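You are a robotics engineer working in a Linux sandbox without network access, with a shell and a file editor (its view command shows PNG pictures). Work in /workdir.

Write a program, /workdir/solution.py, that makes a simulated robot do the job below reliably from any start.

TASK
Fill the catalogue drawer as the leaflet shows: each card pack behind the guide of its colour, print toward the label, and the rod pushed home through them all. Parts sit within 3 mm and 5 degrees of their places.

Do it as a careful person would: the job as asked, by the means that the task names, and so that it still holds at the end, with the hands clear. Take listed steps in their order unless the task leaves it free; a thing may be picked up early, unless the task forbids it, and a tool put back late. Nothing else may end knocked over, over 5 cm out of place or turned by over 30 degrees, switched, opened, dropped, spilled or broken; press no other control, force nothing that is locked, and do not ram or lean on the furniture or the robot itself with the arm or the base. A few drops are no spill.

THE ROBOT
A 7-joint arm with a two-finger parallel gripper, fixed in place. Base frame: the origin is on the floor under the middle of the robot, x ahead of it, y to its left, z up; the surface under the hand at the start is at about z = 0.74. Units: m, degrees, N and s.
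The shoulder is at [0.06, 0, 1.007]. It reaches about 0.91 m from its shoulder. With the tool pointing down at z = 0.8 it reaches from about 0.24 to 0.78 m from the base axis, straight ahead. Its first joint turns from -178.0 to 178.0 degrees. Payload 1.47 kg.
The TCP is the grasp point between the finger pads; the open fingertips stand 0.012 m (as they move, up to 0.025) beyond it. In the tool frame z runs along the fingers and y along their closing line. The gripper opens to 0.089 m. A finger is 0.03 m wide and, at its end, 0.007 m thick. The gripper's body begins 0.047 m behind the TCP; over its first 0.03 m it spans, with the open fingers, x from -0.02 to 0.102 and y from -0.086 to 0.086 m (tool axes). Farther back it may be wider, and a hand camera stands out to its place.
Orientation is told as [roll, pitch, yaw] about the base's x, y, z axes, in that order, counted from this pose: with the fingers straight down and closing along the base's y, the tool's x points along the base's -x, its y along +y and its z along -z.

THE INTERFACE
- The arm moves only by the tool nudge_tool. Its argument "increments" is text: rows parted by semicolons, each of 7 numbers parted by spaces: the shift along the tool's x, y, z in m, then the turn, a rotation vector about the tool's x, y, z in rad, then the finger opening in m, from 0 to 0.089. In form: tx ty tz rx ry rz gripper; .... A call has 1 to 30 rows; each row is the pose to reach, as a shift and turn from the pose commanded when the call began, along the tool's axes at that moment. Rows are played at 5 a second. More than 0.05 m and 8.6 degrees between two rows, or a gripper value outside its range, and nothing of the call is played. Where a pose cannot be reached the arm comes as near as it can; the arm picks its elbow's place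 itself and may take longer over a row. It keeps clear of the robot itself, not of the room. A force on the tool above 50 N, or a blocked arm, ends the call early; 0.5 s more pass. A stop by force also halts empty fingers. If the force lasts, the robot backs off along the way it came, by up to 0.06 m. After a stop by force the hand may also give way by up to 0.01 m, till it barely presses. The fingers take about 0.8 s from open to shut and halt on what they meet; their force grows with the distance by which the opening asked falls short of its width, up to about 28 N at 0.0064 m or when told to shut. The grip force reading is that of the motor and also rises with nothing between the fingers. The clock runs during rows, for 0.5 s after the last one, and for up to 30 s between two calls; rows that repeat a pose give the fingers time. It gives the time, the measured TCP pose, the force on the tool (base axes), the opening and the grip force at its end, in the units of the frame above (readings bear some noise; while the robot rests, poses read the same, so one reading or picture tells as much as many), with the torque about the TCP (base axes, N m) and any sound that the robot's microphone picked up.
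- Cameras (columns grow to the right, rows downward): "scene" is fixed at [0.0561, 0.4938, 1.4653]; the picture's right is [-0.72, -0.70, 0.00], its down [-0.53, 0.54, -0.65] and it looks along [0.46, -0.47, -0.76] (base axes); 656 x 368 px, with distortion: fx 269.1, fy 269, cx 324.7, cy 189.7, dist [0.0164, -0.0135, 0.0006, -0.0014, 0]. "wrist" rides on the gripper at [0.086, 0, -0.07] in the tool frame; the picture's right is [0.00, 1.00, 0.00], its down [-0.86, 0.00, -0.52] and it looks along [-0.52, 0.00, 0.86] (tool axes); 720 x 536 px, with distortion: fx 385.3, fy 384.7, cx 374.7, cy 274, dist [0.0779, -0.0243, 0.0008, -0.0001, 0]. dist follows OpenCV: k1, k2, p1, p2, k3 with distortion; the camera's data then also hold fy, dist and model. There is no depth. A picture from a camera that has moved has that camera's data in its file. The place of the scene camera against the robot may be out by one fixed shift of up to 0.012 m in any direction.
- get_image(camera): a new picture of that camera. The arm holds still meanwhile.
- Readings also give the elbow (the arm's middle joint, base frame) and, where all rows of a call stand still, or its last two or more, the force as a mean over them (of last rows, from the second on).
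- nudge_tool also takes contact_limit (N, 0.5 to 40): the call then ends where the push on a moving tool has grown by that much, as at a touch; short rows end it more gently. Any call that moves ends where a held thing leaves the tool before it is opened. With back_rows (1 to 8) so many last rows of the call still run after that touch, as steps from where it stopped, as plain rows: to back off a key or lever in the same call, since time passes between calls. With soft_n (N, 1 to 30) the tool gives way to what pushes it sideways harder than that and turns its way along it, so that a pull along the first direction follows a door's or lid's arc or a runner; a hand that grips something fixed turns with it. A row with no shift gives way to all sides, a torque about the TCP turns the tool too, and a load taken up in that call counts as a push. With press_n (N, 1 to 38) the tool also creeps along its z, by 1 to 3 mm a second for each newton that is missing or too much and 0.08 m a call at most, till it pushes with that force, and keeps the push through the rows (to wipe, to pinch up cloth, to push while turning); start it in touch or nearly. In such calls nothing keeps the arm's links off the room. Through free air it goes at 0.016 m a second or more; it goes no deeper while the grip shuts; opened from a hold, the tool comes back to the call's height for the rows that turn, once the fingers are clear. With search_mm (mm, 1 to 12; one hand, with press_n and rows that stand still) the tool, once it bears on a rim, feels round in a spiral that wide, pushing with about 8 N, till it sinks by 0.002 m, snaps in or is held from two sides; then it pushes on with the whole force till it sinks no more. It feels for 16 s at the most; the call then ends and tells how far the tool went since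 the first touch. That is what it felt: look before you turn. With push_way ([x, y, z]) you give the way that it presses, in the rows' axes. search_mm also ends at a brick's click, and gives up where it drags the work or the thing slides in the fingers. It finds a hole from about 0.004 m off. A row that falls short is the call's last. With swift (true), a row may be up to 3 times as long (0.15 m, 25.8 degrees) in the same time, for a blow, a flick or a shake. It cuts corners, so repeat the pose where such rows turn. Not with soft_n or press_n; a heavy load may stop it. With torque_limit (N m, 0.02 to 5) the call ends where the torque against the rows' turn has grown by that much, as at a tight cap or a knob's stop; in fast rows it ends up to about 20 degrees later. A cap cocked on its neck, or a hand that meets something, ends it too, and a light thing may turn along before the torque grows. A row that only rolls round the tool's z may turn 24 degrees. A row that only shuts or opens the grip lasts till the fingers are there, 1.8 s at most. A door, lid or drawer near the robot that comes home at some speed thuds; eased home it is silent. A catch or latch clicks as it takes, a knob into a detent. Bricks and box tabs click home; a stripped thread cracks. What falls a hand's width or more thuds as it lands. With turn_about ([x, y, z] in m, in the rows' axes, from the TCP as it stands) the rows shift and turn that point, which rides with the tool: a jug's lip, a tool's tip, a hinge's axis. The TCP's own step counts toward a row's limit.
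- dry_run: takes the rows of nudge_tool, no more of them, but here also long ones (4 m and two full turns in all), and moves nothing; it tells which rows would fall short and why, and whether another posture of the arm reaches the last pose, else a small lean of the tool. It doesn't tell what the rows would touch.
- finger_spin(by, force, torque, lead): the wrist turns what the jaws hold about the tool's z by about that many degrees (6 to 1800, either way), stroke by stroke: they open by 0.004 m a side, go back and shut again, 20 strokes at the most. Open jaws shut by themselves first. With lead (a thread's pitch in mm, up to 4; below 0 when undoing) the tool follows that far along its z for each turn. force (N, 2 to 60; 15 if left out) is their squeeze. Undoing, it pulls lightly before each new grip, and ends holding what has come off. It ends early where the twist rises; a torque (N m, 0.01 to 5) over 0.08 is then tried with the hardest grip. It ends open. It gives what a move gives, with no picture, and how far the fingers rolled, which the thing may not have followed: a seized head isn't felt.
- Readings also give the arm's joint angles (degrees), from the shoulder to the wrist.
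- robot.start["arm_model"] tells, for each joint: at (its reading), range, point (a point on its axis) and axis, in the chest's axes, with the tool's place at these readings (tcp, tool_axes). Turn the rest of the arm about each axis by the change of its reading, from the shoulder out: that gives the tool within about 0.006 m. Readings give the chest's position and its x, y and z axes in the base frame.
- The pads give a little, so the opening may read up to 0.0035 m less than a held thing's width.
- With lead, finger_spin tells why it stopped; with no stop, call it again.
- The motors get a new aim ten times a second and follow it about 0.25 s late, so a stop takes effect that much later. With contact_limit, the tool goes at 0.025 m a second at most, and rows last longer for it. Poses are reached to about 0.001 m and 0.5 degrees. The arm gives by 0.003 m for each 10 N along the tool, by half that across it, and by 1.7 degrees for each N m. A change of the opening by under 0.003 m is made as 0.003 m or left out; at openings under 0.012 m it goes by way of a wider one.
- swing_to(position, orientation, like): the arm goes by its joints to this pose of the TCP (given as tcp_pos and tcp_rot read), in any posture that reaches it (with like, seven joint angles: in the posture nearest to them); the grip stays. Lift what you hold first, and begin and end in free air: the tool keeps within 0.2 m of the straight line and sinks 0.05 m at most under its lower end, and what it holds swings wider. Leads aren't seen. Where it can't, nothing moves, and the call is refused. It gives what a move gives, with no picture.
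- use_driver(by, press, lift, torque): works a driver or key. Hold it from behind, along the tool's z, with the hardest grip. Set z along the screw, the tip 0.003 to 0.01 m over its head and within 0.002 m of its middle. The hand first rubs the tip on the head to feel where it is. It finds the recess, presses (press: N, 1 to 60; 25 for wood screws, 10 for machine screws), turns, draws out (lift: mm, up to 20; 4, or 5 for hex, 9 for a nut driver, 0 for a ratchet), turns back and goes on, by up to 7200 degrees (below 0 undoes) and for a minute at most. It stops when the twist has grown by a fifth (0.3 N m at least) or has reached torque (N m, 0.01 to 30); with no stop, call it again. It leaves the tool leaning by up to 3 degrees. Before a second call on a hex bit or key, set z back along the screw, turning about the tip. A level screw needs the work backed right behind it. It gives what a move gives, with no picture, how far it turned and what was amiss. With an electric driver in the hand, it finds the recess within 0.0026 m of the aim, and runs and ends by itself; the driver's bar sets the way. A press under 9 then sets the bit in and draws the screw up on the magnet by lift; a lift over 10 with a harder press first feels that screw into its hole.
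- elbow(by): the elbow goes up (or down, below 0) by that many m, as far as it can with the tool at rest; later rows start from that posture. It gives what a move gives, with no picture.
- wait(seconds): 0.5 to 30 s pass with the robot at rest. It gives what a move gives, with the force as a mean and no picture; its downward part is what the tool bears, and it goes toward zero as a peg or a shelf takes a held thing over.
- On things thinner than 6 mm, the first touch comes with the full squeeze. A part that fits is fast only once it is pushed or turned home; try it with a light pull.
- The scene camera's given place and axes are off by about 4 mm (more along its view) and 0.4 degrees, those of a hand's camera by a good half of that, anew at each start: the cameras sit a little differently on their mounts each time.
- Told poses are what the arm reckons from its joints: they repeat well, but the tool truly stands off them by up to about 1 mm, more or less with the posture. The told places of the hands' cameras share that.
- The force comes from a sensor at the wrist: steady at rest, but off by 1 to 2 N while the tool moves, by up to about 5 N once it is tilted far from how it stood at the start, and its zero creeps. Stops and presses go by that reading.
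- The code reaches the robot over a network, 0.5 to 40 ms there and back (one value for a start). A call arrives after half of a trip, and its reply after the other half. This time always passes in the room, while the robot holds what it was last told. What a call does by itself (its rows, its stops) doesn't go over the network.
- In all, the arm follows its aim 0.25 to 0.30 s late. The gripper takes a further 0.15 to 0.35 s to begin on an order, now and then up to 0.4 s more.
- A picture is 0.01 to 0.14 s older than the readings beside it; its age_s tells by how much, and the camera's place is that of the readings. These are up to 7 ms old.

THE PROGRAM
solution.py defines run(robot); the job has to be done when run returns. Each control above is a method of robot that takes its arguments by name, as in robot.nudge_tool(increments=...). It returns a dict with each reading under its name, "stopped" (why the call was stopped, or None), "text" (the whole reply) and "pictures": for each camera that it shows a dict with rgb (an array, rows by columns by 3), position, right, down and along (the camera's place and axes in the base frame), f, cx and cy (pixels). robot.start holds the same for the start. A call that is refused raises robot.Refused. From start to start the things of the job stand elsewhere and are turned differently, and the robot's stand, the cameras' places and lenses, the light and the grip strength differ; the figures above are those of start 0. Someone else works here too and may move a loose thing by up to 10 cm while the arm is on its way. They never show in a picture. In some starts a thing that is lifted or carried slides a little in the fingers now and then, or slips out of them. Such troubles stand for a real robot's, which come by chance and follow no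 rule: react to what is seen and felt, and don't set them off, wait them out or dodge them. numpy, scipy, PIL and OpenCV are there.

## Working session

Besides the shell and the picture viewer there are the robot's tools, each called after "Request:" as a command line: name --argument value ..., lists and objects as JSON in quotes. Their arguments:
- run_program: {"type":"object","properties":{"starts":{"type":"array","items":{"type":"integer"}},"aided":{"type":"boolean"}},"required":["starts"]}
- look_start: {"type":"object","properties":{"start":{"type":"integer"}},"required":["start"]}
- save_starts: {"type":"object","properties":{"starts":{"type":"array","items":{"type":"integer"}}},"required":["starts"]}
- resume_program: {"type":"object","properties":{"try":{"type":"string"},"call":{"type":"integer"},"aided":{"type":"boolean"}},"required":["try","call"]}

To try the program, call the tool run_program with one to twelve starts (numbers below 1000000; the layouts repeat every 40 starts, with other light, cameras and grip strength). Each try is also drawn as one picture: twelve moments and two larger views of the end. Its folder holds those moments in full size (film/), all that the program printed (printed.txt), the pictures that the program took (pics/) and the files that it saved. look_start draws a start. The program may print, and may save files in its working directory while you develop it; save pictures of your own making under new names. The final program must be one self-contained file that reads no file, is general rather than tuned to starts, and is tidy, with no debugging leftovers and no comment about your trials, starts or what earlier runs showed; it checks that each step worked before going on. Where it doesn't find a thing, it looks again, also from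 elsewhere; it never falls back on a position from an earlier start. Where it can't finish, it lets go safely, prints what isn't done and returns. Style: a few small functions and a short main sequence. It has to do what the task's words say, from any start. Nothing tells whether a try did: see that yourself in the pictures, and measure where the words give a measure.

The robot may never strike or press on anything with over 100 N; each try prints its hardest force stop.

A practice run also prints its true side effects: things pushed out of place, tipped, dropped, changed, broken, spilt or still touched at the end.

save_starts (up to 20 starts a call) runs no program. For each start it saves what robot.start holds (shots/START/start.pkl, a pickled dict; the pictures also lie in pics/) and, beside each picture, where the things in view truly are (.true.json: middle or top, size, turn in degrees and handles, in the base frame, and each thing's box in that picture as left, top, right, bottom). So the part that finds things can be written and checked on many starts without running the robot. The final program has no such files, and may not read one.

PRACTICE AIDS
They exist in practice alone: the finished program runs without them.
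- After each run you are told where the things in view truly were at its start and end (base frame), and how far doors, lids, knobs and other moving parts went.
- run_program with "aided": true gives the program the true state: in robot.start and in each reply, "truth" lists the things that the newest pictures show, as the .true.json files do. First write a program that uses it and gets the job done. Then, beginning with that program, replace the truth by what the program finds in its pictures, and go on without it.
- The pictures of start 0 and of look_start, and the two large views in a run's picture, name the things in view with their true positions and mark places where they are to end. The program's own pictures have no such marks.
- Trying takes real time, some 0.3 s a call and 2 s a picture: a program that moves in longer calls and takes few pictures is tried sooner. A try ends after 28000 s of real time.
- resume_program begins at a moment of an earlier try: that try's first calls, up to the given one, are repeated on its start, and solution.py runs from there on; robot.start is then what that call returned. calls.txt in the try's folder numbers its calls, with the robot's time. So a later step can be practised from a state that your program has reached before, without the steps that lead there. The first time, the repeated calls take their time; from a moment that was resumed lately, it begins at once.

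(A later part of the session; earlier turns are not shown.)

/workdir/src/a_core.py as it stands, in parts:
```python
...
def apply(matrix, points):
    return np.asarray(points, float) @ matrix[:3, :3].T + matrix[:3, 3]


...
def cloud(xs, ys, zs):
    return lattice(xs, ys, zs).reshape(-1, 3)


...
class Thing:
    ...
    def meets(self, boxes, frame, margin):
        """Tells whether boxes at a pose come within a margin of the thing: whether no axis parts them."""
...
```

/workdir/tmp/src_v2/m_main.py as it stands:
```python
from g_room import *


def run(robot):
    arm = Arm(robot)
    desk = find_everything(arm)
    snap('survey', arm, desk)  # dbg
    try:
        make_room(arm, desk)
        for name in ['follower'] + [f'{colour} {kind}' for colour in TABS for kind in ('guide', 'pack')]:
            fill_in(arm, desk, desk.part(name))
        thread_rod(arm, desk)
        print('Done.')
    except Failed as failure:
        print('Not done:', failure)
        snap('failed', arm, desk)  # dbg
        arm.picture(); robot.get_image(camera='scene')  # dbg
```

```bash
cd /workdir && cat src/e_parts.py src/m_main.py src/build.py
```

```text
from d_job import *


# ---------------------------------------------------------------- guides and packs

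def place_of(name):
    """Where a part belongs, in the drawer's frame."""
    if name == 'follower':
        return pose(-126.5, 0, 14)
    colour, kind = name.split()
    return pose(SLOTS[list(TABS).index(colour)] - (15.2 if colour == 'white' else 16) * (kind == 'pack'), 0, 14)


def height_for(part):
    """How high the fingertips go with a part: one that lay loose may hang down from them."""
    return SWING if part.carrier is None else CARRY


def can_take(arm, desk, part, grip, width):
    tool = part.pose @ grip
    return tool[2, 2] < -0.5 and clear(tool, width + 4, desk.things, part) and \
        all(clear(backed(tool, distance), min(width + 14, 89), desk.things) for distance in (0, 20, 45)) and \
        arm.reaches(tool, raised(backed(tool, 60), height_for(part)))


def plan_grip(arm, desk, part):
    """The best pose of the tool on a part, and how far above its place the part has to be let go; or None."""
    (thickness, _, top), goal = part.size, desk.drawer.pose @ place_of(part.name)
    turns = {side: max(abs(heading_of(place @ fingertips(0, 0, 0, 90 * side, 0)) - azimuth(place))
                       for place in (part.pose, goal)) for side in (1, -1)}
    options = itertools.product((1, -1), (-50, -40, -30, -20, -15, -10, 0, 10, 15, 20, 30, 40, 50),
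                                (0, -3, 3, -20, 20, -38, 38, -44, 44, -50, 50))

    def effort(option):
        side, lean, y = option
        return abs(lean - 4) + abs(y) / 2 + max(turns[side] - 90, 0) / 2

    for depth, (side, lean, y) in itertools.product((27, 19, 11), sorted(options, key=effort)):
        grip = fingertips(0, y, top - depth, 90 * side, lean)
        lifts = (z for z in range(37) if clear(pose(z=z) @ goal @ grip, thickness + 6, desk.things, part))
        if can_take(arm, desk, part, grip, thickness) and \
                clear(pose(z=36) @ goal @ grip, thickness + 6, desk.things, part) and \
                arm.reaches(goal @ grip, raised(goal @ grip, height_for(part))):
            return grip, next(lifts)
    return None


def see_in_stand(arm, desk, part, grip):
    """Looks at a part from over its grip. Tells whether it stands in its stand."""
    for _ in range(3):
        arm.opening = 89.0
        arm.travel(raised(part.pose @ grip, CARRY))
        view = arm.picture()
        if stands_still(arm, desk, part.carrier, view):
            quality = fit(part, [view], desk.things, (1.5, 1 * ('guide' not in part.name), 0, 0, 1, 1), (4, 3, 2))
            snap(part.name, arm, desk)  # dbg
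            log('   part', round(quality, 2))  # dbg
            part.move_to(pose(*apply(part.pose, (0, 0, 60))[:2], TABLE + 6, yaw=yaw_of(part.pose)))
            return quality > 0.4
    return False


def fetch(arm, part, grip, width):
    """Takes a part and draws it out. Returns False if the hand meets something or doesn't get hold of the part."""
    log(part.name, 'grip', apply(grip, (0, 0, 25)), angles_of(grip), 't', arm.state['time_s'])  # dbg
    tool, opening = part.pose @ grip, min(width + 14, 89)
    arm.opening = opening
    arm.travel(backed(tool, 60), height_for(part))
    held = arm.move(tool, step=5, contact_limit=5) and arm.take(part, grip, width)
    if not held:
        arm.grip(opening)
    arm.move(backed(arm.aim, 30), step=8)
    return held


def set_down(arm, desk, part, place):
    """Stands the held part at a place in the drawer's frame and draws the hand back."""
    tool = desk.drawer.pose @ place @ inv(part.place)
    arm.travel(pose(z=35) @ tool, SWING)
    arm.move(pose(z=-4) @ tool, step=3, contact_limit=3)
    log('SET DOWN', part.name, (arm.pose - tool)[:3, 3], arm.state['force'])  # dbg
    arm.grip(min(arm.held + 12, 89))
    part.hand_over(None)
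    arm.move(arm.aim @ pose(z=-60), step=10)


def hold_at(desk, part, x=0.0, y=0.0, z=0.0, tilt=0.0):
    """The tool's pose with the held part off its place, its foot at height z and tilted about its leading corner."""
    half, x = part.boxes[0][3], place_of(part.name)[0, 3] + x
    return desk.drawer.pose @ pose(x, y + half, z, -tilt) @ pose(y=-half) @ inv(part.place)


def offset(desk, part):
    """Where a part is, from its place."""
    return inv(desk.drawer.pose @ place_of(part.name)) @ part.pose


def see_hold(desk, part, view):
    """Fits the held part to a picture, and tells whether it fits. Only a pack's top shows how it has slid."""
    held = part.place
    if 'pack' in part.name:
        shifts = [(0, y + 1.2 * roll, 0, roll) for roll in (0, -5, 5, -10, 10) for y in (0, -6, 6)]
        quality = best_fit(part, [view], desk.things, (1, 4, 3, 3, 0, 0.5), shifts, reaches=(12, 8, 4, 3))
    else:
        quality = fit(part, [view], desk.things, (1.5, 0, 0, 0, 0, 0.4), reaches=(8, 5, 3, 2))
    log('   hand', round(quality, 2), (inv(held) @ part.place)[:3, 3], angles_of(inv(held) @ part.place))  # dbg
    if quality < (0.7 if 'pack' in part.name else 0.45):
        part.place = held
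    return part.place is not held


def square_up(arm, desk, guide):
    """Presses the foot of the held guide on the drawer's front, so that it is level and its height is known."""
    x = 117 - place_of(guide.name)[0, 3]
    arm.travel(hold_at(desk, guide, x, z=115))
    if not arm.move(hold_at(desk, guide, x, z=80), step=1.5, contact_limit=12):
        log('   squared', offset(desk, guide)[:3, 3] - (x, 0, 80), arm.state['force'])  # dbg
        guide.place = guide.place @ pose(z=80 - offset(desk, guide)[2, 3])
    arm.move(hold_at(desk, guide, x, z=120), step=10)


def feel_hold(arm, desk, guide):
    """Finds how far the held guide has slid along its length, by touching the drawer's side with its corner."""
    arm.move(hold_at(desk, guide, -12, -18, 80, 8), step=12)
    if arm.move(hold_at(desk, guide, -12, -18, 55, 8), step=3, contact_limit=3) and \
            not arm.move(hold_at(desk, guide, -12, 12, 55, 8), step=0.8, contact_limit=1.5):
        corner = apply(offset(desk, guide), (0, 67, 0))[1]
        log('   felt', round(63.5 - corner, 1), arm.state['force'])  # dbg
        guide.place = guide.place @ pose(y=63.3 - corner)
    arm.move(hold_at(desk, guide, -12, -10, 80, 8), step=8)


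def lower(arm, desk, part, lift, aside):
    """Lowers the held part into its place, a guide with one corner first. Returns False if it catches."""
    def at(*where):
        return hold_at(desk, part, *where)

    def where():  # dbg
        return offset(desk, part)[:3, 3], angles_of(offset(desk, part)), arm.state['force']  # dbg

    bottom = 14.5 + lift
    if 'guide' in part.name:
        arm.move(at(aside, -1.8, 73, 5), step=10)
        touched = arm.move(at(aside, -1.8, 63, 5), at(0, -1.8, 58, 5), step=2, contact_limit=5) and \
            not arm.move(at(0, 4, 58, 5), step=0.8, contact_limit=1.5)
        y = apply(offset(desk, part), (0, 67, 0))[1] - 67
        log('   corner', touched, *where())  # dbg
        if touched and y > -2.5 and arm.move(at(0, y + 1, 55, 4), at(0, y + 0.6, 49), step=2, contact_limit=8):
            arm.move(at(0, y + 0.3, bottom), step=5, contact_limit=8)
    elif 'pack' in part.name:
        arm.move(at(aside, 0, 112), step=10)
        arm.move(at(aside, 0, 60), at(0, 0, bottom), step=4, contact_limit=5)
    else:
        arm.move(at(2, 0, 74), step=10)
        arm.move(at(2, 0, 45), at(0, 0, bottom), step=4, contact_limit=6)
    log('   down', *where())  # dbg
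    return offset(desk, part)[2, 3] < max(lift + 3, 25)


def put(arm, desk, part, lift):
    """Puts the held part into its place. A thick one that has slid or catches is stood on the drawer's front."""
    misses, is_guide = 0, 'guide' in part.name
    for _ in range(7):
        arm.travel(raised(hold_at(desk, part), CARRY))
        view = arm.picture()
        snap(part.name, arm, desk)  # dbg
        if not stands_still(arm, desk, desk.drawer, view):
            continue
        sure = see_hold(desk, part, view) or 'pack' not in part.name
        if misses:
            feel_hold(arm, desk, part)
        if sure and lower(arm, desk, part, lift, (0, 0, 0.8, -0.8)[misses % 4]):
            arm.grip(part.size[0] + 6)
            part.carrier, part.place = desk.drawer, place_of(part.name)
            arm.move(raised(arm.aim, 125), step=15)
            return True
        log('CAUGHT', part.name, sure)  # dbg
        if not is_guide:
            set_down(arm, desk, part, ON_FRONT)
            return False
        misses += 1
        arm.move(pose(z=35) @ arm.aim, step=8)
        square_up(arm, desk, part)
    raise Failed(f'the {part.name} does not go in')


def is_seated(arm, desk, part):
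    """Looks at a part from the front, where its height shows."""
    place = place_of(part.name)
    arm.opening = 89.0
    arm.travel(pose(*45 * desk.drawer.pose[:3, 0]) @ raised(arm.aim, CARRY))
    view = arm.picture()
    stands_still(arm, desk, desk.drawer, view)
    quality = fit(part, [view], desk.things, (3, 2, 3, 1, 1, 1))
    snap(part.name, arm, desk)  # dbg
    shift = offset(desk, part)
    log('   placed', round(quality, 2), shift[:3, 3], angles_of(shift))  # dbg
    seated = quality > 0.5 and apart(place, part.place) < 2.8
    part.place = place @ pose(*shift[:2, 3] * seated * ('guide' not in part.name))
    return seated


def press_down(arm, desk, part):
    """Presses on a part near both its ends with the shut fingers. Tells whether it is at its full depth then."""
    gaps = []
    for y in (-45, 45, -45):
        top = max(box[5] for box in part.boxes if box[2] < y < box[3])
        tools = [part.pose @ fingertips(0, y, top + 15 * np.sin(np.radians(lean)), heading, lean)
                 for lean in (0, 15, 30) for heading in (90, -90)]
        tool = next((tool for tool in tools if arm.reaches(tool, raised(tool, 150))), None)
        if tool is None:
            return False
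        arm.opening = 0
        arm.travel(raised(tool, 150), 150)
        arm.move(pose(z=-3) @ tool, step=3, contact_limit=6)
        gaps.append((arm.pose - tool)[2, 3])
    log('PRESSED', part.name, np.round(gaps, 1))  # dbg
    arm.move(raised(arm.aim, 150), step=15)
    return np.abs(gaps[1:]).max() < 2.5
from h_lost import *


def run(robot):
    arm = Arm(robot)
    desk = find_everything(arm)
    snap('survey', arm, desk)  # dbg
    try:
        make_room(arm, desk)
        for name in ['follower'] + [f'{colour} {kind}' for colour in TABS for kind in ('guide', 'pack')]:
            fill_in(arm, desk, desk.part(name))
        thread_rod(arm, desk)
        print('Done.')
    except Failed as failure:
        print('Not done:', failure)
        snap('failed', arm, desk)  # dbg
        arm.picture(); robot.get_image(camera='scene')  # dbg
import sys,re
final='final' in sys.argv
extra=[a for a in sys.argv[1:] if a.endswith('.py')]
out=''
import glob
for f in sorted(glob.glob('/workdir/src/[a-y]_*.py'))+extra:
    s=open(f).read()
    s=re.sub(r'^from [a-z]_\w+ import \*\n','',s,flags=re.M)
    out+=s.strip('\n')+'\n\n\n'
if final: out=''.join(l for l in out.splitlines(True) if not l.rstrip().endswith('# dbg'))
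out=re.sub(r'\n{4,}','\n\n\n',out).rstrip('\n')+'\n'
open('/workdir/solution.py','w').write(out); compile(out,'solution','exec'); print(len(out.splitlines()),'lines')
```

```bash
cd /workdir && cat src/h_lost.py src/g_room.py
```

```text
from g_room import *

# ---------------------------------------------------------------- parts that have fallen or slid

RAYS = lattice(np.arange(-200, 200) / 200, np.arange(-150, 150) / 200, 1)[:, :, 0]


def evidence(view, part, things):
    """For each of the rays: how far it runs free, and whether it meets the part's colour (1), another (-1), or
    one that a known thing explains (0)."""
    rays, frames = RAYS[::2, ::2], [inv(thing.pose) @ view.pose for thing in things]
    depths = [(TABLE - view.pose[2, 3]) / np.minimum(rays @ view.pose[2, :3], -0.01)] + \
        [ranges(thing.solid, frame[:3, 3], rays @ frame[:3, :3].T) for thing, frame in zip(things, frames)]
    depth, owner = (np.kron(nearest(depths, 0), np.ones((2, 2))) for nearest in (np.min, np.argmin))
    cast = np.mean([thing.colour / PACKS[thing.name] for thing in things if thing.name in PACKS], 0)
    pixels, own = view.pixels(RAYS), np.log(np.add({**PACKS, **LIT_GUIDES}[part.name], 5))
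    shade, free = np.log(view.sample(pixels) / cast + 5), view.sample(pixels, view.free) > 0
    light, tint = shade.mean(2), own - own.mean()
    error = shade - np.clip(shade @ tint / (tint @ tint), 0.9, 1.6)[..., None] * tint
    match = np.exp(-error.var(2) / 0.03 ** 2 / 2)
    dark = np.full(free.shape, own.mean() - 0.4 - 3 * np.linalg.norm(tint))
    for region in (free & (owner == number) for number in np.unique(owner[free])):
        if np.percentile(match[region], 30) > 0.4:
            dark[region] = np.percentile(light[region], 60) + 0.05
    return depth, free * (match * (1 + np.clip((light - dark) / 0.12, 0, 1)) - 1)


def votes(sight, points):
    """What the evidence of one view says about points in the camera's frame."""
    cells = np.clip(200 * points[..., :2] / points[..., 2:] + (200.5, 150.5), 0, (399, 299)).astype(int)
    depth, vote = (image[cells[..., 0], cells[..., 1]] for image in sight)
    return vote * (points[..., 2] < depth + 3)


def coverage(size, view, sight, turns, places):
    """How much of the part's colour a box covers in a view, for many turns and places of its middle."""
    steps = [(np.arange(count) + 0.5) * side / count - side / 2 for side, count in zip(size, size // 12 + 1)]
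    axes, middles, total = view.pose[:3, :3].T @ turns.as_matrix(), apply(inv(view.pose), places), 0
    for axis in range(3):
        face, facing = cloud(*(0 if i == axis else steps[i] for i in range(3))), (axes[..., axis] * middles).sum(1)
        centres = middles - axes[..., axis] * np.sign(facing)[:, None] * size[axis] / 2
        total += votes(sight, face @ axes.transpose(0, 2, 1) + centres[:, None]).mean(1) * np.abs(facing) / size[axis]
    return total * size[0] * 300 ** 2 / middles[:, 2] ** 3


def likely_poses(part, views, things, point):
    """The poses of a part's middle near a point that cover its colour best, found by a swarm of guesses."""
    sights, random = [(view, evidence(view, part, things)) for view in views], np.random.default_rng(0)
    places = (*point[:2], TABLE) + random.uniform((-220, -220, 0), (220, 220, 170), (250000, 3))
    weights = np.maximum(np.mean([votes(sight, apply(inv(view.pose), places)) for view, sight in sights], 0), 0.02) ** 3
    places, turns = random.choice(places, 3000, p=weights / weights.sum()), Rotation.random(3000, random)
    scores = np.full(3000, -np.inf)
    for spread, count in zip(np.geomspace(25, 0.7, 200), np.geomspace(3000, 30, 200).astype(int)):
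        noise = spread * random.normal(size=(len(scores), 6)) * (random.random((len(scores), 6)) < 0.6)
        trial = turns * Rotation.from_rotvec(1.5 * noise[:, 3:], degrees=True), places + turns.apply(noise[:, :3])
        gained = np.mean([coverage(part.size, *sight, *trial) for sight in sights], 0)
        keep = np.argsort(-np.maximum(scores, gained))[:count]
        keep += len(scores) * (gained > scores)[keep]
        turns, places = Rotation.concatenate([turns, trial[0]])[keep], np.vstack([places, trial[1]])[keep]
        scores = np.r_[scores, gained][keep]
    return [pose(*place, *turn.as_euler('xyz', degrees=True)) for place, turn in zip(places[::8], turns[::8])], scores[0]


def marks_agree(part, views, things):
    """How well the views show the part's hole, and its title or tab, where they should be."""
    found = []
    for view, side in itertools.product(views, (1, -1)):
        points = apply(part.pose, cloud(side * (part.size[0] / 2 + 0.2), (-9, -1.2, 1.2, 9), 10))
        if view.sees(points, things).all():
            left, *middle, right = view.sample(view.project(points))
            found.append(min(np.linalg.norm(middle - (left + right) / 2, axis=1).min() / 0.1, 2) - 1)
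        if 'pack' in part.name:
            found += [side * np.sign(contrast - 0.04) for contrast in print_contrast(part, side, [view], things)]
    return np.sum(found) / (len(found) + 1) + (2 * tab_shows(part, 0, views, things) if 'guide' in part.name else 0)


def fit_loose(part, views, things, point):
    """Finds a part that may lie any way. Its marks and its last pose tell apart the half turns that look alike."""
    before, middle, body = part.pose, pose(z=part.size[2] / 2), Thing('body', part.boxes[:1], pose())
    others, options = [thing for thing in things if thing is not part], {'reaches': (10, 6, 4, 3, 2)}
    guesses, cover = likely_poses(part, views, others, point)

    def fitted(guess):
        body.place = guess @ inv(middle)
        return fit(body, views, others + [body], (6, 6, 6, 5, 5, 5), **options), body.place @ middle

    def agreement(place):
        part.move_to(place)
        return marks_agree(part, views, things) + np.trace(before[:3, :3].T @ place[:3, :3]) / 4

    _, best = max(map(fitted, guesses), key=lambda result: result[0])
    quality, best = max((fitted(best @ pose(*shift)) for shift in np.vstack([np.zeros(3), 8 * np.eye(3), -8 * np.eye(3)])),
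                        key=lambda result: result[0])
    part.move_to(max((best @ pose(*turn) @ inv(middle) for turn in np.c_[np.zeros((4, 3)), 180 * np.eye(4, 3)]), key=agreement))
    log('LOCATED', part.name, round(quality, 2), round(cover, 2), part.pose[:3, 3], angles_of(part.pose))  # dbg
    return quality * (cover > 0.02)


def locate(arm, desk, part):
    """Looks for a part from four sides, round where it was last and then round where it seems to be."""
    part.hand_over(None)
    last = part.pose
    point = np.r_[apply(last, (0, 0, 37))[:2], TABLE + 50]
    for turn in (90, 70, 110, 50):
        sides = ((-turn, 30), (0, 30), (0, -20), (turn, 30))
        views = [view for heading, slant in sides
                 for view in arm.look(point, azimuth(pose(*point)) + heading, 340, slant)]
        part.move_to(last)
        quality = fit_loose(part, views, desk.things, point) if len(views) > 1 else 0
        snap('located', arm, desk)  # dbg
        middle = apply(part.pose, (0, 0, 37))
        if quality > 0.55 and np.linalg.norm((middle - point)[:2]) < 80:
            return
        point = middle if quality > 0.3 else point
    raise Failed(f'the {part.name} has fallen and was not found again')


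def loose_grips(part):
    """Grips on a part from all sides, on its faces and on its long edges: each with its width and how poor it is."""
    thickness, _, top = part.size
    for side, y in itertools.product((90, -90), (0, -25, 25, -48, 48)):
        for z, lean in itertools.product((17, top / 2, top - 17), range(-180, 180, 15)):
            yield fingertips(0, y, z, side, lean) @ pose(z=10), thickness, abs(y) / 2
        for face, lean, sink in itertools.product((90, -90), range(-45, 46, 15), (14, 10, 6, 3, 2, 1)):
            tips = fingertips(0, y, 15 * abs(np.sin(np.radians(lean))) - sink, side, lean) @ pose(z=shortening(top))
            yield pose(z=top / 2, pitch=face) @ tips, top, abs(y) / 2 + 40 - 2 * sink


def stances(arm, desk, part):
    """How a part can stand at the drawer's front, upright or on end, so that it can be put in from there."""
    _, length, top = part.size
    on_end = [pose(z=length / 2, roll=roll) @ pose(z=-top / 2) for roll in (90, -90)]
    base, ways = (AGAINST_FRONT, on_end) if 'guide' in part.name else (ON_FRONT, on_end + [pose()])
    lies, found = part.pose, []
    for place in (base @ pose(yaw=yaw) @ way for way in ways for yaw in (0, 180)):
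        part.move_to(desk.drawer.pose @ place)
        found += [place] * (plan_grip(arm, desk, part) is not None)
    part.move_to(lies)
    return found


def plan_turn(arm, desk, part):
    """A grip on a part that lies awkwardly, its width, and the stance that the part can be brought to; or None."""
    def effort(option):
        (grip, _, poor), place = option
        tools = part.pose @ grip, desk.drawer.pose @ place @ grip
        return poor + sum(60 * tool[2, 2] + max(abs(heading_of(tool) - azimuth(tool)) - 90, 0) / 4 for tool in tools)

    others = [thing for thing in desk.things if thing is not part]
    grips = [grip for grip in loose_grips(part) if can_take(arm, desk, part, *grip[:2])]
    for (grip, width, _), place in sorted(itertools.product(grips, stances(arm, desk, part)), key=effort):
        tool = desk.drawer.pose @ place @ grip
        if tool[2, 2] < -0.35 and clear(tool, min(width + 12, 89), others) and arm.reaches(tool, raised(tool, SWING)):
            return grip, width, place
    return None


def turn_up(arm, desk, part):
    """Takes a part that can't be put in as it lies, and stands it at the drawer's front."""
    for view in arm.look(apply(desk.drawer.pose, (60, 0, 60))):
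        stands_still(arm, desk, desk.drawer, view)
    plan = plan_turn(arm, desk, part)
    if plan is None:
        raise Failed(f'the {part.name} cannot be taken as it lies')
    grip, width, place = plan
    log('REGRASP', width, angles_of(part.pose @ grip), angles_of(place))  # dbg
    if fetch(arm, part, grip, width):
        set_down(arm, desk, part, place)


def move_in(arm, desk, part):
    """One attempt to bring a part from where it is to its place. Tells whether it was let go there."""
    plan, height = plan_grip(arm, desk, part), height_for(part)
    if plan is None:
        turn_up(arm, desk, part)
        return False
    grip, lift = plan
    if part.carrier and not see_in_stand(arm, desk, part, grip) or not fetch(arm, part, grip, part.size[0]):
        return False
    arm.travel(raised(hold_at(desk, part), height), height)
    return put(arm, desk, part, lift)


def fill_in(arm, desk, part):
    """Puts a part into the drawer and checks it; after a mishap, looks where it is and goes on from there."""
    for _ in range(8):
        try:
            if move_in(arm, desk, part) and (is_seated(arm, desk, part) or press_down(arm, desk, part)):
                return
        except Dropped:
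            part.hand_over(None)
            arm.grip(part.size[0] + 14)
        locate(arm, desk, part)
        shift = offset(desk, part)
        if np.linalg.norm(shift[:3, 3]) < 12 and np.trace(shift[:3, :3]) > 2.9:
            part.carrier, part.place = desk.drawer, place_of(part.name)
            if is_seated(arm, desk, part) or press_down(arm, desk, part):
                return
    raise Failed(f'the {part.name} is not in its place')
from f_rod import *


# ---------------------------------------------------------------- making room

def handles(desk, thing):
    """Where the fingers can hold the empty drawer or a filled stand: each what they hold, their opening and pose."""
    if thing is desk.drawer:
        return [(thing, 30, fingertips(22, y, 34, heading, lean))
                for lean in (0, 15, -15) for y in (68.5, -68.5) for heading in (0, 180)]
    return [(part, part.size[0] + 14, part.place @ fingertips(0, 0, 40, heading, lean))
            for lean in (0, 15) for part in thing.load(desk.things) for heading in (90, -90)]


def drag(arm, desk, thing, goal):
    """Brings the drawer or a stand to a place nearby, and looks where it has come to stand."""
    if not stands_still(arm, desk, thing, *arm.look(apply(thing.pose, (0, 0, 60)))):
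        return

    def effort(handle):
        tool = thing.pose @ handle[2]
        return np.hypot(*tool[:2, 3]) + abs(heading_of(tool) - azimuth(tool)) + 3000 * tool[2, 2]

    for held, opening, grip in sorted(handles(desk, thing), key=effort):
        if clear(thing.pose @ grip, opening, desk.things, held) and \
                arm.reaches(*(raised(place @ grip, z) for z in (0, 130) for place in (thing.pose, goal))):
            break
    else:
        raise Failed(f'the {thing.name} cannot be shifted')
    log('drag', thing.name, held.name, (inv(thing.pose) @ goal)[:2, 3], round(yaw_of(inv(thing.pose) @ goal)), angles_of(grip))  # dbg
    lift = pose(z=12 * (held is thing))
    arm.opening = opening
    arm.travel(raised(thing.pose @ grip, 120))
    if arm.move(thing.pose @ grip, step=5, contact_limit=5):
        arm.grip(0)
        with contextlib.suppress(Dropped):
            if arm.held and arm.move(lift @ arm.aim, lift @ goal @ grip, goal @ grip, step=4):
                thing.move_to(goal)
        log('   dragged', arm.state['force'], arm.state['ft_torque'])  # dbg
        arm.grip(opening)
    arm.move(raised(arm.aim, 120), step=15)
    find_again(arm, desk, thing)


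def nearest_place(desk, thing, home, suits):
    """The free place for a thing, nearest to its home, that suits with a little to spare; None if there is none."""
    start = thing.pose
    others = [other for other in (desk.drawer, desk.rest, desk.rod, desk.leaflet, *desk.stands) if other is not thing]
    moves = sorted((move for move in itertools.product(range(-40, 41, 10), range(-40, 41, 10), range(-26, 27, 2))
                    if np.hypot(*move[:2]) < 43), key=lambda move: np.hypot(*move[:2]) + 2 * abs(move[2]))

    def fits(place):
        thing.move_to(place)
        good = not any(other.meets(thing.solid, place, 6) for other in others) and suits()
        thing.move_to(start)
        return good

    return next((home @ pose(x, y, yaw=turn) for x, y, turn in moves
                 if all(fits(home @ pose(x, y + error, yaw=turn)) for error in (3, -3))), None)


def arrange(arm, desk, thing, *wishes):
    """Shifts a thing a little, if need be, so that the first of the wishes holds that can be met."""
    home, slack = thing.pose, np.eye(4)
    for _ in range(5):
        for suits in wishes:
            if suits():
                return
            goal = nearest_place(desk, thing, home, suits)
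            if goal is not None:
                drag(arm, desk, thing, goal @ slack)
                slack = inv(thing.pose) @ goal @ slack if apart(thing.pose, goal @ slack) < 10 else np.eye(4)
                break
        else:
            break
    raise Failed(f'there is no good place for the {thing.name}')


def make_room(arm, desk):
    """Sees to it that all parts and their places are within reach, and that the rod has a free way."""
    def within_reach(places, lean):
        grips = [fingertips(0, -lean * side, 50, 90 * side, lean) for side in (1, -1)]
        return any(arm.reaches(*(raised(place @ grip, CARRY) for place in places)) for grip in grips)

    def drawer_suits(yielding):
        return lambda: plan_rod(arm, desk, yielding) and all(
            within_reach([desk.drawer.pose @ place_of(name)], 10) for name in ('follower', 'red guide'))

    def stand_suits(stand, yielding):
        return lambda: plan_rod(arm, desk, yielding) and all(
            any(within_reach([part.pose, desk.drawer.pose @ place_of(part.name)], lean) for lean in (10, 0, 20, 30))
            for part in stand.load(desk.things))

    arrange(arm, desk, desk.drawer, drawer_suits(()), drawer_suits(desk.stands))
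    for number, stand in enumerate(desk.stands):
        arrange(arm, desk, stand, stand_suits(stand, desk.stands[number + 1:]))
```

```bash
cd /workdir && cat src/f_rod.py src/b_find.py; cat tmp/lay.py
```

```text
from e_parts import *


# ---------------------------------------------------------------- the rod

ROLLS = (0, 15, -15, 30, -30)


def rod_place(depth):
    """The rod's pose in the drawer's frame, with its tip that deep in the hole."""
    return pose(398 - depth, 0, 24)


def rod_grip(roll, lean):
    return pose(roll=roll) @ fingertips(-70, 0, -10, 0, lean)


def rod_push(depth, roll, lean):
    """The tool's pose in the drawer's frame, with the shut fingers at the knob."""
    return rod_place(depth) @ pose(roll=roll) @ fingertips(35.5, 0, -7, 0, np.interp(depth, (130, 240), (lean, -15)))


def plan_rod(arm, desk, yielding=(), give=32):
    """The hand's lean on the rod, and its roll about it to take it and to put it in; None if there is no way.

    The drawer is taken as filled, the stands as empty, and the yielding ones as shifted out of the way."""
    drawer = desk.drawer.pose
    stands = [Thing('stand', stand.boxes + np.array([1, -1, 1, -1, 0, 0]) * give * (stand in yielding), stand.pose)
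              for stand in desk.stands]
    if any(thing.meets([(130, 440, -12, 12, 16, 16)], drawer, 9) for thing in (desk.rest, desk.leaflet, *stands)):
        return None
    things = [Thing('drawer', desk.drawer.solid + CONTENTS, drawer), desk.rest, desk.leaflet, *stands]

    def works(*tools):
        return all(clear(tool, 20, things) for tool in tools) and arm.reaches(raised(tools[0], 130), *tools)

    for lean, roll in itertools.product((0, 20), ROLLS):
        if works(*(drawer @ rod_place(depth) @ rod_grip(roll, lean) for depth in (-25, 70, 150 - lean)),
                 drawer @ rod_push(135 - lean, roll, lean), drawer @ rod_push(272, roll, lean)):
            for first_roll in ROLLS:
                if works(desk.rod.pose @ rod_grip(first_roll, lean)):
                    return lean, first_roll, roll
    return None


def take_rod(arm, desk):
    """Looks at the drawer's front and takes the rod from its rest. Returns the hand's lean and rolls."""
    rod = desk.rod
    for _ in range(4):
        heading = heading_of(desk.drawer.pose @ rod_grip(0, 0))
        stands_still(arm, desk, desk.drawer, *arm.look(apply(desk.drawer.pose, (90, 0, 60)), heading, 260, slant=20))
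        snap('front', arm, desk)  # dbg
        view, = arm.look(apply(rod.pose, (-100, 0, 0)), heading_of(rod.pose @ rod_grip(0, 0)), distance=260)
        if not stands_still(arm, desk, desk.rest, view):
            continue
        quality = fit(rod, [view], desk.things, (5, 1, 0, 0, 0, 0.5))
        plan = plan_rod(arm, desk) or plan_rod(arm, desk, desk.stands, give=3)
        log('rod plan', plan, round(quality, 2), rod.place[:3, 3], 't', arm.state['time_s'])  # dbg
        snap('rod', arm, desk)  # dbg
        if plan is None:
            raise Failed('the rod has no free way in')
        grip = rod_grip(plan[1], plan[0])
        arm.opening = 20.0
        arm.travel(raised(rod.pose @ grip, 130), 130)
        arm.move(raised(rod.pose @ grip, 55), step=10)
        if arm.move(rod.pose @ grip, step=5, contact_limit=5):
            if arm.take(rod, grip, 4.8):
                arm.picture()  # dbg
                snap('rod gripped', arm, desk)  # dbg
                arm.move(pose(z=30) @ arm.aim, step=8)
                return plan
            arm.grip(20)
    raise Failed('the rod could not be taken')


def insert_rod(arm, desk, lean, turn):
    """Puts the held rod so far in that it carries itself, and lets it go. Returns that depth; 0 if the rod catches."""
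    rod = desk.rod

    def at(depth, z=0.0):
        return desk.drawer.pose @ pose(z=z) @ rod_place(depth) @ pose(roll=turn) @ inv(rod.place)

    arm.travel(at(-25, 110), 130)
    arm.picture()  # dbg
    snap('rod over', arm, desk)  # dbg
    if arm.move(at(-25, 30), step=12) and arm.move(at(-25), at(-8), step=4, contact_limit=4):
        if arm.move(at(20), step=2, contact_limit=4):
            arm.move(at(150 - lean), step=4, contact_limit=6)
    tip = apply(inv(desk.drawer.pose) @ rod.pose, (-272, 0, 0))
    log('   rod in', tip, arm.state['force'], arm.state['ft_torque'])  # dbg
    if 126 - tip[0] < 100:
        arm.move(at(-25), at(-25, 30), step=6)
        return 0
    arm.grip(16)
    rod.hand_over(desk.drawer)
    arm.move(raised(arm.aim, 70), step=10)
    return 126 - tip[0]


def put_back(arm, desk, lean, roll):
    """Lays the held rod on its rest again."""
    desk.rod.carrier, desk.rod.place = desk.rest, pose(z=32)
    tool = desk.rod.pose @ rod_grip(roll, lean)
    arm.travel(pose(z=30) @ tool, 130)
    arm.move(tool, step=3, contact_limit=4)
    arm.grip(20)


def push_rod(arm, desk, depth, lean, roll):
    """Pushes on the knob until the rod is home."""
    def at(depth):
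        return desk.drawer.pose @ rod_push(depth, roll, lean)

    arm.opening = 0
    arm.move(raised(at(depth - 15), 70), step=20)
    arm.move(at(depth - 15), step=8)
    arm.move(at(150), at(240), at(266), step=4, contact_limit=8)
    arm.move(at(275), step=1, contact_limit=4)
    depth = 433.5 - apply(inv(desk.drawer.pose) @ arm.pose, (0, 0, 25))[0]
    log('   pushed', round(depth, 1), arm.state['force'])  # dbg
    arm.aim = arm.pose
    arm.move(at(depth - 20), step=8)
    arm.move(raised(arm.aim, 130), step=20)
    if depth < 270:
        raise Failed('the rod is not home')


def thread_rod(arm, desk):
    for _ in range(4):
        lean, first_roll, roll = take_rod(arm, desk)
        depth = insert_rod(arm, desk, lean, roll - first_roll)
        if depth:
            return push_rod(arm, desk, depth, lean, roll)
        put_back(arm, desk, lean, first_roll)
    raise Failed('the rod does not go in')
from a_core import *


def edge_field(view, pixels):
    """The strength and direction of edges, as complex numbers with twice the angle of the edge's normal."""
    image = view.sample(pixels, cv2.GaussianBlur(view.rgb, (0, 0), 1))
    slope = (cv2.Sobel(image, -1, 1, 0) + 1j * cv2.Sobel(image, -1, 0, 1)) / 8
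    field = (slope ** 2).sum(-1)
    return field / (np.abs(field) + 0.025 ** 2)


def whiteness(view, pixels):
    darkest = view.rgb.min(2)
    return np.clip(5 * (view.sample(pixels, darkest) / np.median(darkest) - 1.1), 0, 1)


def top_view(views, height, feature):
    """A feature of the pictures, laid on the level plane at a height and averaged over the views."""
    total, count = 0, 0.5
    points = np.dstack([GRID, np.full(GRID.shape[:2], TABLE + height)])
    for view in views:
        pixels = view.project(points)
        seen = cv2.erode(view.sample(pixels, view.free), np.ones((3, 3)))
        total, count = total + seen * feature(view, pixels), count + seen
    return total / count


def best_place(layers, allowed, yaws=range(0, 360, 3)):
    """The pose on the table at which the layers, each (map, points, weights, order of the angle), agree best."""
    best, place = -np.inf, None
    spectra = [fft.fft2(np.complex64(layer[0])) for layer in layers]
    for yaw in yaws:
        product = 0
        for spectrum, (_, points, weights, order) in zip(spectra, layers):
            kernel = np.zeros(allowed.shape, np.complex64)
            columns, rows = np.rint(apply(pose(yaw=yaw), points)[:, :2] / CELL).astype(int).T
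            np.add.at(kernel, (rows, columns), weights * np.exp(1j * order * np.radians(yaw)))
            product = product + spectrum * fft.fft2(kernel).conj()
        score = np.where(allowed, fft.ifft2(product).real, -np.inf)
        peak = np.unravel_index(np.argmax(score), score.shape)
        if score[peak] > best:
            best, place = score[peak], pose(*GRID[peak], TABLE, yaw=yaw)
    return place


def search(thing, views, things, *where):
    """Finds a thing, with what it carries, by its level edges."""
    points, directions = thing.edges(things)
    heights = np.where(np.abs(directions[:, 2]) < 0.5, 4 * np.round(points[:, 2] / 4), 0)
    levels = [heights == h for h in np.unique(heights) if h > 7 and np.sum(heights == h) > 40]
    weights = -(directions[:, 0] + 1j * directions[:, 1]) ** 2 / np.sum(levels)
    layers = [(top_view(views, points[on, 2].mean(), edge_field), points[on], weights[on], 2) for on in levels]
    thing.move_to(best_place(layers, *where))
    fit(thing, views, things, ON_TABLE, reaches=(8, 6, 4))
    return best_fit(thing, views, things)


def near(place, radius):
    return np.linalg.norm(GRID - place[:2, 3], axis=2) < radius


def find_leaflet(views, allowed):
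    points = cloud(range(-228, 229, 4), range(-16, 32, 4), 0)
    paper = (np.abs(points[:, 0]) < 210) & (points[:, 1] >= 0)
    weights = np.where(paper, 1 / paper.sum(), -1 / (~paper).sum())
    return best_place([(top_view(views, 10, whiteness), points, weights, 0)], allowed)


def colour_of(part, views, things):
    box = part.boxes[0]
    across, heights = ((-1.2, 1.2), (64, 68, 72)) if box[1] < 2 else ((-3, 0, 3), box[5] + 0.1)
    points = apply(part.pose, cloud(across, range(-56, 57, 8), heights))
    samples = [view.sample(view.project(points))[view.sees(points, things)] for view in views]
    return np.median(np.vstack([np.ones(3), *samples]), axis=0)


def print_contrast(pack, side, views, things):
    """How strongly a title stands out on one face of a pack, in each view that shows the face well."""
    patch = lattice(12.2 * side, side * np.arange(-54, -10), np.arange(53, 74))[0]
    points, contrasts = apply(pack.pose, patch), []
    for view in views:
        eye = apply(inv(pack.pose), view.pose[:3, 3]) - (0, 0, 60)
        if side * eye[0] > 0.3 * np.linalg.norm(eye) and view.sees(points.reshape(-1, 3), things).all():
            face = view.sample(view.project(points)).mean(2)
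            ink = (face[:, :4].max(1) + face[:, -4:].max(1)) / 2 - face[:, 6:-6].mean(1)
            contrasts.append(ink.mean() / face.mean())
    return contrasts


def name_parts(parts, views, things, palette):
    """Gives each part the name and shape that go with its colour. Returns the worst colour error."""
    colours = [colour_of(part, views, things) for part in parts]
    ratios = np.log(colours)[:, None] - np.log(list(palette.values()))
    ratios -= ratios.mean((0, 1))
    errors = np.linalg.norm(ratios - 0.7 * ratios.mean(2, keepdims=True), axis=2)
    rows, columns = linear_sum_assignment(errors)
    for part, colour, column in zip(parts, colours, columns):
        part.name, part.colour = list(palette)[column], colour
        if part.name == 'follower':
            part.boxes = FOLLOWER
    return errors[rows, columns].max()


def turn_round(parts):
    for part in parts:
        part.place = part.place @ pose(yaw=180)


def face_packs(stand, views, things):
    """Turns the parts of a pack stand so that their x axes point out of the printed faces."""
    packs = [part for part in stand.load(things) if part.name != 'follower']
    front, back = (np.median([c for pack in packs for c in print_contrast(pack, side, views, things)] or [0.02])
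                   for side in (1, -1))
    log('print', round(front, 3), round(back, 3))  # dbg
    if back > front:
        turn_round(stand.load(things))


def tab_shows(guide, turn, views, things):
    """The share of a tab's upper edge that the views show, with the guide turned by so much."""
    rim = Thing('tab', [(*guide.boxes[1][:4], 93.5, 94)], guide.pose @ pose(yaw=turn))
    return fit(rim, views, [thing for thing in things if thing is not guide], (1, 0, 0, 0, 0, 0), (3, 2))


def face_guides(stand, views, things):
    """Adds the tabs, and turns the guides so that their tabs are on the sides that the leaflet shows."""
    guides = stand.load(things)
    for guide in guides:
        middle = TABS[guide.name.split()[0]]
        guide.boxes = GUIDE + [(-1, 1, middle - 22.5, middle + 22.5, 75, 94)]
    if sum(tab_shows(guide, 180, views, []) - tab_shows(guide, 0, views, []) for guide in guides) > 0:
        turn_round(guides)
import sys; sys.path.insert(0,'/workdir/tmp')
from dbg import *
import a_core,b_find,c_arm,d_job,e_parts,f_rod,g_room
from g_room import *
RL=pickle.load(open('/workdir/tmp/RL.pkl','rb'))
class R: pass
def mk(s,k=None):
    r=R(); r.start=pickle.load(open(f'/workdir/shots/{s}/start.pkl','rb')); arm=Arm(r); desk=Desk(); desk.things.append(desk.leaflet)
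    T=truth(s); N=dict(zip(NAMES,T)); desk.drawer.move_to(tpose(N['drawer']))
    groups=[['guide '+c for c in TABS],['pack '+c for c in ('yellow','orange','white','green')],['follower']+['pack '+c for c in ('blue','red','purple')]]
    for st,g in zip(desk.stands,groups):
        st.move_to(pose(*np.mean([N[n]['centre'][:2] for n in g],0)*1e3,TABLE,yaw=N[g[0]]['yaw']))
        for p,n in zip(st.load(desk.things),g):
            p.name=' '.join(n.split()[::-1]); p.move_to(tpose(N[n],TABLE+6))
            if 'guide' in n: m=TABS[n.split()[1]]; p.boxes=GUIDE+[(-1,1,m-22.5,m+22.5,75,94)]
            if n=='follower': p.boxes=FOLLOWER
    if s in RL and k is None: rest,L=RL[s]
    else:
        rng=np.random.default_rng(s+100*(k or 0))
        for _ in range(200):
            a,b=rng.choice([x for x in RL if x!=37],2); off=lambda q: pose(*(desk.drawer.pose-tpose(truth(q)[0]))[:3,3])
            rest,L=off(a)@RL[a][0],off(b)@RL[b][1]; desk.rest.move_to(rest); desk.leaflet.move_to(L)
            pts=np.vstack([apply(rest,cloud(range(-272,21,10),(-20,20),(10,))),apply(L,cloud(range(-210,211,10),(0,30,60),(10,)))])
            if not any(t.meets(pts,15) for t in [desk.drawer]+desk.stands): break
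    desk.rest.move_to(rest); desk.leaflet.move_to(L)
    return arm,desk
if __name__=='__main__':
    import time
    out=[]
    def fake(arm,desk,thing,goal):
        ok=[(held.name) for held,opening,grip in handles(desk,thing) if clear(thing.pose @ grip, opening, desk.things, held) and arm.reaches(*(raised(place @ grip, z) for z in (0, 130) for place in (thing.pose, goal)))]
        e=inv(thing.pose)@goal; out.append((thing.name[:6],*np.round(e[:2,3]).astype(int).tolist(),round(yaw_of(e)),len(ok))); thing.move_to(goal)
    g_room.drag=fake
    for s in map(int,sys.argv[1:]) if sys.argv[1:] else range(40):
        arm,desk=mk(s); t=time.time(); out.clear()
        try: make_room(arm,desk); pr=plan_rod(arm,desk)
        except Failed as f: pr=str(f)
        t=time.time()-t; bad=[]; lifts=[0]; leans=set()
        for n in ['follower']+[f'{c} {k}' for c in TABS for k in ('guide','pack')]:
            p=desk.part(n); g=plan_grip(arm,desk,p)
            if g is None: bad.append(n)
            else:
                leans.add(round(np.degrees(np.arccos(-g[0][2,2]))))
                if 'pack' in n: lifts.append(g[1])
            p.carrier,p.place=desk.drawer,place_of(n)
        print(s,*out,pr,round(t,1),bad or '','lean',max(leans),'lift',max(lifts),flush=True)
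```

```bash
cd /workdir/tmp && python - <<'E'
s=open('lay.py').read()
s=s.replace("""            pts=np.vstack([apply(rest,cloud(range(-272,21,10),(-20,20),(10,))),apply(L,cloud(range(-210,211,10),(0,30,60),(10,)))])
            if not any(t.meets(pts,15) for t in [desk.drawer]+desk.stands): break""","""            if not any(t.meets([(-272,20,-20,20,9,11)],rest,15) or t.meets([(-210,210,0,60,9,11)],L,15) for t in [desk.drawer]+desk.stands): break""")
open('lay.py','w').write(s)
E
(timeout 550 python lay.py $(seq 0 19) > l0.txt 2>&1 &  timeout 550 python lay.py $(seq 20 39) > l1.txt 2>&1; wait); cat l0.txt l1.txt
```

```text
0 (0, 0, 0) 0.1  lean 0 lift 34
1 ('drawer', 0, 0, 2, 10) (0, 0, 15) 0.3  lean 10 lift 32
2 ('drawer', 0, -10, -18, 10) (0, 0, 0) 0.6  lean 30 lift 33
3 ('drawer', -30, 20, 0, 10) (0, 0, 30) 1.5  lean 15 lift 33
4 ('drawer', 0, 0, 12, 10) (0, 0, 0) 0.2  lean 0 lift 34
5 (0, 0, 15) 0.1  lean 10 lift 32
6 ('drawer', 0, 0, 20, 10) (0, 0, 0) 0.4  lean 0 lift 34
7 ('drawer', 0, 0, 14, 5) (0, 0, 15) 0.4  lean 30 lift 33
8 ('drawer', 0, 0, 12, 10) (0, 0, 0) 0.2  lean 0 lift 34
9 ('drawer', 0, 0, 14, 10) (0, 0, 0) 0.3  lean 0 lift 34
10 (0, 0, 0) 0.1  lean 20 lift 34
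11 ('drawer', 0, 0, 12, 10) ('guide ', -10, -10, -16, 14) (0, 0, 30) 24.4  lean 40 lift 34
12 ('drawer', 0, 0, 4, 10) (0, 0, 0) 0.2  lean 0 lift 34
13 (0, 0, 15) 0.1  lean 0 lift 34
14 ('drawer', -30, 20, -6, 7) (0, 0, 30) 22.1  lean 20 lift 32
15 ('drawer', 0, 0, 24, 10) (0, 0, 0) 0.6  lean 30 lift 33
16 ('drawer', 0, 0, -18, 9) ('guide ', 0, 0, -6, 20) (0, 0, 30) 17.6  lean 30 lift 34
17 (0, 0, 15) 0.1  lean 10 lift 32
18 ('drawer', -10, 10, 22, 10) ('guide ', -30, -30, -22, 19) (0, 0, 0) 98.7  lean 10 lift 32
19 ('drawer', 0, 0, 4, 10) (20, 0, 0) 0.4  lean 10 lift 32
20 ('drawer', 0, 0, 6, 10) (0, 0, 15) 0.2  lean 0 lift 34
21 ('drawer', 0, 0, 4, 10) (0, 0, 15) 0.3  lean 15 lift 32
22 ('drawer', 0, 0, 8, 10) (0, 0, 0) 0.2  lean 10 lift 32
23 ('drawer', 0, 0, 20, 10) (0, 0, 0) 0.4  lean 0 lift 34
24 ('drawer', 0, 0, 8, 10) (0, 0, 0) 0.2  lean 10 lift 32
25 ('drawer', 0, 0, 6, 10) (0, 0, 0) 0.2  lean 0 lift 34
26 ('drawer', -30, 20, 2, 5) ('guide ', 30, -30, 0, 7) (0, 0, 30) 21.1  lean 10 lift 32
27 (0, 0, 0) 0.1  lean 0 lift 34
28 (0, 0, 15) 0.1  lean 0 lift 34
29 ('pack s', -10, 30, 0, 15) (0, 0, 0) 1.8  lean 0 lift 34
30 (0, 0, 15) 0.1  lean 10 lift 32
31 ('drawer', 0, 0, 6, 10) (0, 0, 0) 0.2  lean 0 lift 34
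32 ('drawer', 0, 0, 20, 10) (0, 0, 30) 0.6  lean 15 lift 32
33 (0, 0, 15) 0.1  lean 20 lift 34
34 (0, 0, 0) 0.1  lean 0 lift 34
35 ('drawer', 0, 0, -22, 10) (0, 0, 0) 0.5  lean 0 lift 34
36 ('drawer', 0, 0, 4, 10) (0, 0, 0) 0.2  lean 10 lift 32
37 (0, 0, 15) 0.2  lean 20 lift 34
38 (0, 0, 15) 0.2  lean 30 lift 36
39 ('drawer', 0, -10, -26, 10) (0, 0, 0) 1.0  lean 10 lift 32
```

```bash
cd /workdir/tmp && cat t29.py && timeout 560 python t29.py 2>&1 | tail -50; cat stress.py cfg.py x7.py res.py
```

```text
from drops import *
from h_lost import *
import time,multiprocessing as mp
GT=pickle.load(open('gt.pkl','rb')); SEL=list(map(int,sys.argv[1:]))
class R: pass
def work(run):
    first=None
    for n,(r,name,k,desk,V,t) in enumerate(cases('022')):
        if r!=run or n not in GT or SEL and n not in SEL: continue
        rb=R(); rb.start=pickle.load(open(f'/workdir/shots/{run[9:]}/start.pkl','rb')); arm=Arm(rb)
        part=desk.part(name); part.carrier=None; part.move_to(GT[n]); t0=time.time()
        f=lambda g:(apply(g,(0,0,25)).round(),'tilt',round(np.degrees(np.arccos(-(part.pose@g)[2,2]))))
        p=plan_grip(arm,desk,part)
        if p: print(n,name,'DIRECT',*f(p[0]),'lift',p[1],'t %.0f'%(time.time()-t0),flush=True); continue
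        p=plan_turn(arm,desk,part)
        if p: print(n,name,'TURN',*f(p[0]),p[1],angles_of(p[2]).round(),'tilt',round(np.degrees(np.arccos(-(p[2]@p[0])[2,2]))),'t %.0f'%(time.time()-t0),flush=True)
        else: print(n,name,'NONE',sum(can_take(arm,desk,part,*g[:2]) for g in loose_grips(part)),len(stances(arm,desk,part)),flush=True)
if __name__=='__main__':
    with mp.Pool(2) as pool: pool.map(work,sorted({c[0] for c in cases('022')}),1)
0 purple guide TURN [ -9. -20.  38.] tilt 25 75 [-90. -12. 180.] tilt 33 t 4
1 yellow pack DIRECT [ 0.  0. 48.] tilt 10 lift 0 t 0
4 yellow guide TURN [ 2.  5. 38.] tilt 29 75 [-90. -12. 180.] tilt 33 t 4
2 orange guide TURN [  3. -20.  38.] tilt 45 75 [-90. -12. 180.] tilt 33 t 2
3 green pack DIRECT [ 0. 44. 48.] tilt 0 lift 0 t 0
8 red guide DIRECT [  0. -50.  64.] tilt 30 lift 22 t 1
9 green pack DIRECT [ 0.  0. 48.] tilt 0 lift 0 t 0
10 blue guide DIRECT [  0. -38.  48.] tilt 16 lift 0 t 0
11 yellow pack DIRECT [ 0.  0. 48.] tilt 0 lift 0 t 0
12 yellow guide DIRECT [ 0.  0. 48.] tilt 1 lift 0 t 0
5 purple pack NONE 0 3
14 red guide TURN [ 2.  5. 38.] tilt 45 75 [-90. -12. 180.] tilt 33 t 5
6 red guide NONE 11 1
15 follower NONE 0 4
7 orange pack NONE 0 3
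16 purple guide TURN [ -5. -20.  38.] tilt 20 75 [-90. -12. 180.] tilt 33 t 4
20 green guide NONE 28 1
17 blue pack NONE 0 4
18 white guide NONE 0 1
21 white pack TURN [ 9.  5. 38.] tilt 14 75.0 [-90.   0. 180.] tilt 45 t 10
22 yellow guide DIRECT [ 0.  0. 48.] tilt 26 lift 0 t 0
23 follower DIRECT [ 0.  0. 59.] tilt 0 lift 0 t 0
24 orange guide DIRECT [ 0.  0. 48.] tilt 1 lift 0 t 0
19 yellow pack NONE 0 4
28 orange guide TURN [ -5. -20.  38.] tilt 19 75 [-90. -12. 180.] tilt 33 t 3
29 yellow pack TURN [ 9.  4. 38.] tilt 30 75.0 [-90.   0.   0.] tilt 60 t 6
25 red pack TURN [ 9. 30. 38.] tilt 19 75.0 [-90.   0. 180.] tilt 45 t 18
26 white guide DIRECT [  0. -38.  64.] tilt 50 lift 0 t 1
30 green guide NONE 0 2
31 white pack TURN [ 9.  5. 38.] tilt 16 75.0 [-90.   0.   0.] tilt 45 t 5
27 blue pack TURN [ -5. -21.  38.] tilt 30 75.0 [-90.   0. 180.] tilt 60 t 10
class Slippery:
    """Practice only: opens the fingers in the middle of a carry."""
    def __init__(self, robot, seed):
        self.robot, self.rng, self.left, self.width = robot, np.random.default_rng(seed), None, 0.089
    def __getattr__(self, name):
        return getattr(self.robot, name)
    def nudge_tool(self, increments, **options):
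        rows = [r.split() for r in increments.split(';')]
        moving = any(abs(float(v)) > 1e-4 for v in rows[-1][:3])
        if self.left is not None and float(rows[0][6]) == 0 and self.width > 0.001 and moving:
            if self.left < len(rows) or options:
                k = 0 if options else self.left
                self.left = None
                rows = (rows + [rows[-1]] * 3)[:k + 4]
                rows = [r[:6] + ['%.4f' % (self.width + 0.01) if i >= k else '0'] for i, r in enumerate(rows)]
                self.robot.nudge_tool(increments=';'.join(' '.join(r) for r in rows))
                state = self.robot.nudge_tool(increments='0 0 0 0 0 0 0;0 0 0 0 0 0 0')
                state['stopped'] = 'forced release'; self.width = state['width']
                return state
            self.left -= len(rows)
        state = self.robot.nudge_tool(increments=increments, **options)
        self.width = state['width']
        return state
SEED, ROWS, COUNT = 0, (4, 12), 6
CHANCE = lambda n: 1.0 * ('guide' in n)
def run(robot):
    robot = Slippery(robot, int(robot.start['tcp_pos'][0] * 1e4) + SEED)
    arm = Arm(robot)
    desk = find_everything(arm)
    snap('survey', arm, desk)
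    rng = robot.rng
    real = globals()['fetch']
    def forced(arm, part, grip, width):
        held = real(arm, part, grip, width)
        if held and part.name in todo:
            todo.remove(part.name); robot.left = int(rng.integers(*ROWS)); log('FORCED', part.name, robot.left)
        return held
    globals()['fetch'] = forced
    names = ['follower'] + [f'{colour} {kind}' for colour in TABS for kind in ('guide', 'pack')]
    todo = [n for n in names if rng.random() < CHANCE(n)]
    try:
        make_room(arm, desk)
        for name in names[:COUNT]:
            fill_in(arm, desk, desk.part(name))
        print('Done.')
    except Failed as failure:
        print('Not done:', failure)
        snap('failed', arm, desk)
def resume(robot, run_, i, start=0):
    import pickle
    if 'arm_model' not in robot.start:
        robot.start['arm_model'] = pickle.load(open(f'/workdir/shots/{start}/start.pkl', 'rb'))['arm_model']
    arm = Arm(robot)
    tag, count, mount, tool, aim, width, L = pickle.load(open(f'/workdir/runs/{run_}/snaps.pkl', 'rb'))[i]
    desk = Desk(); desk.things.append(desk.leaflet)
    for t, (n, b, p, c, f) in zip(desk.things, L): t.name, t.boxes, t.faint, t.carrier, t.place = n, b, f, None, p
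    for t, (n, b, p, c, f) in zip(desk.things, L):
        if c is not None: t.carrier = desk.things[c] if isinstance(c, int) else Thing('hand', [], tool); t.move_to(p)
    import os
    col = pickle.load(open(f'/workdir/runs/{run_}/colours.pkl', 'rb')) if os.path.exists(f'/workdir/runs/{run_}/colours.pkl') else {k: np.array(v) * 0.009 for k, v in PACKS.items()}
    for t in desk.things: t.colour = col.get(t.name)
    arm.mount[:] = mount; arm.count = 0
    print('resumed', tag, np.abs(tool - arm.pose)[:3, 3])
    if width < 60: arm.opening = 0
    return arm, desk
```

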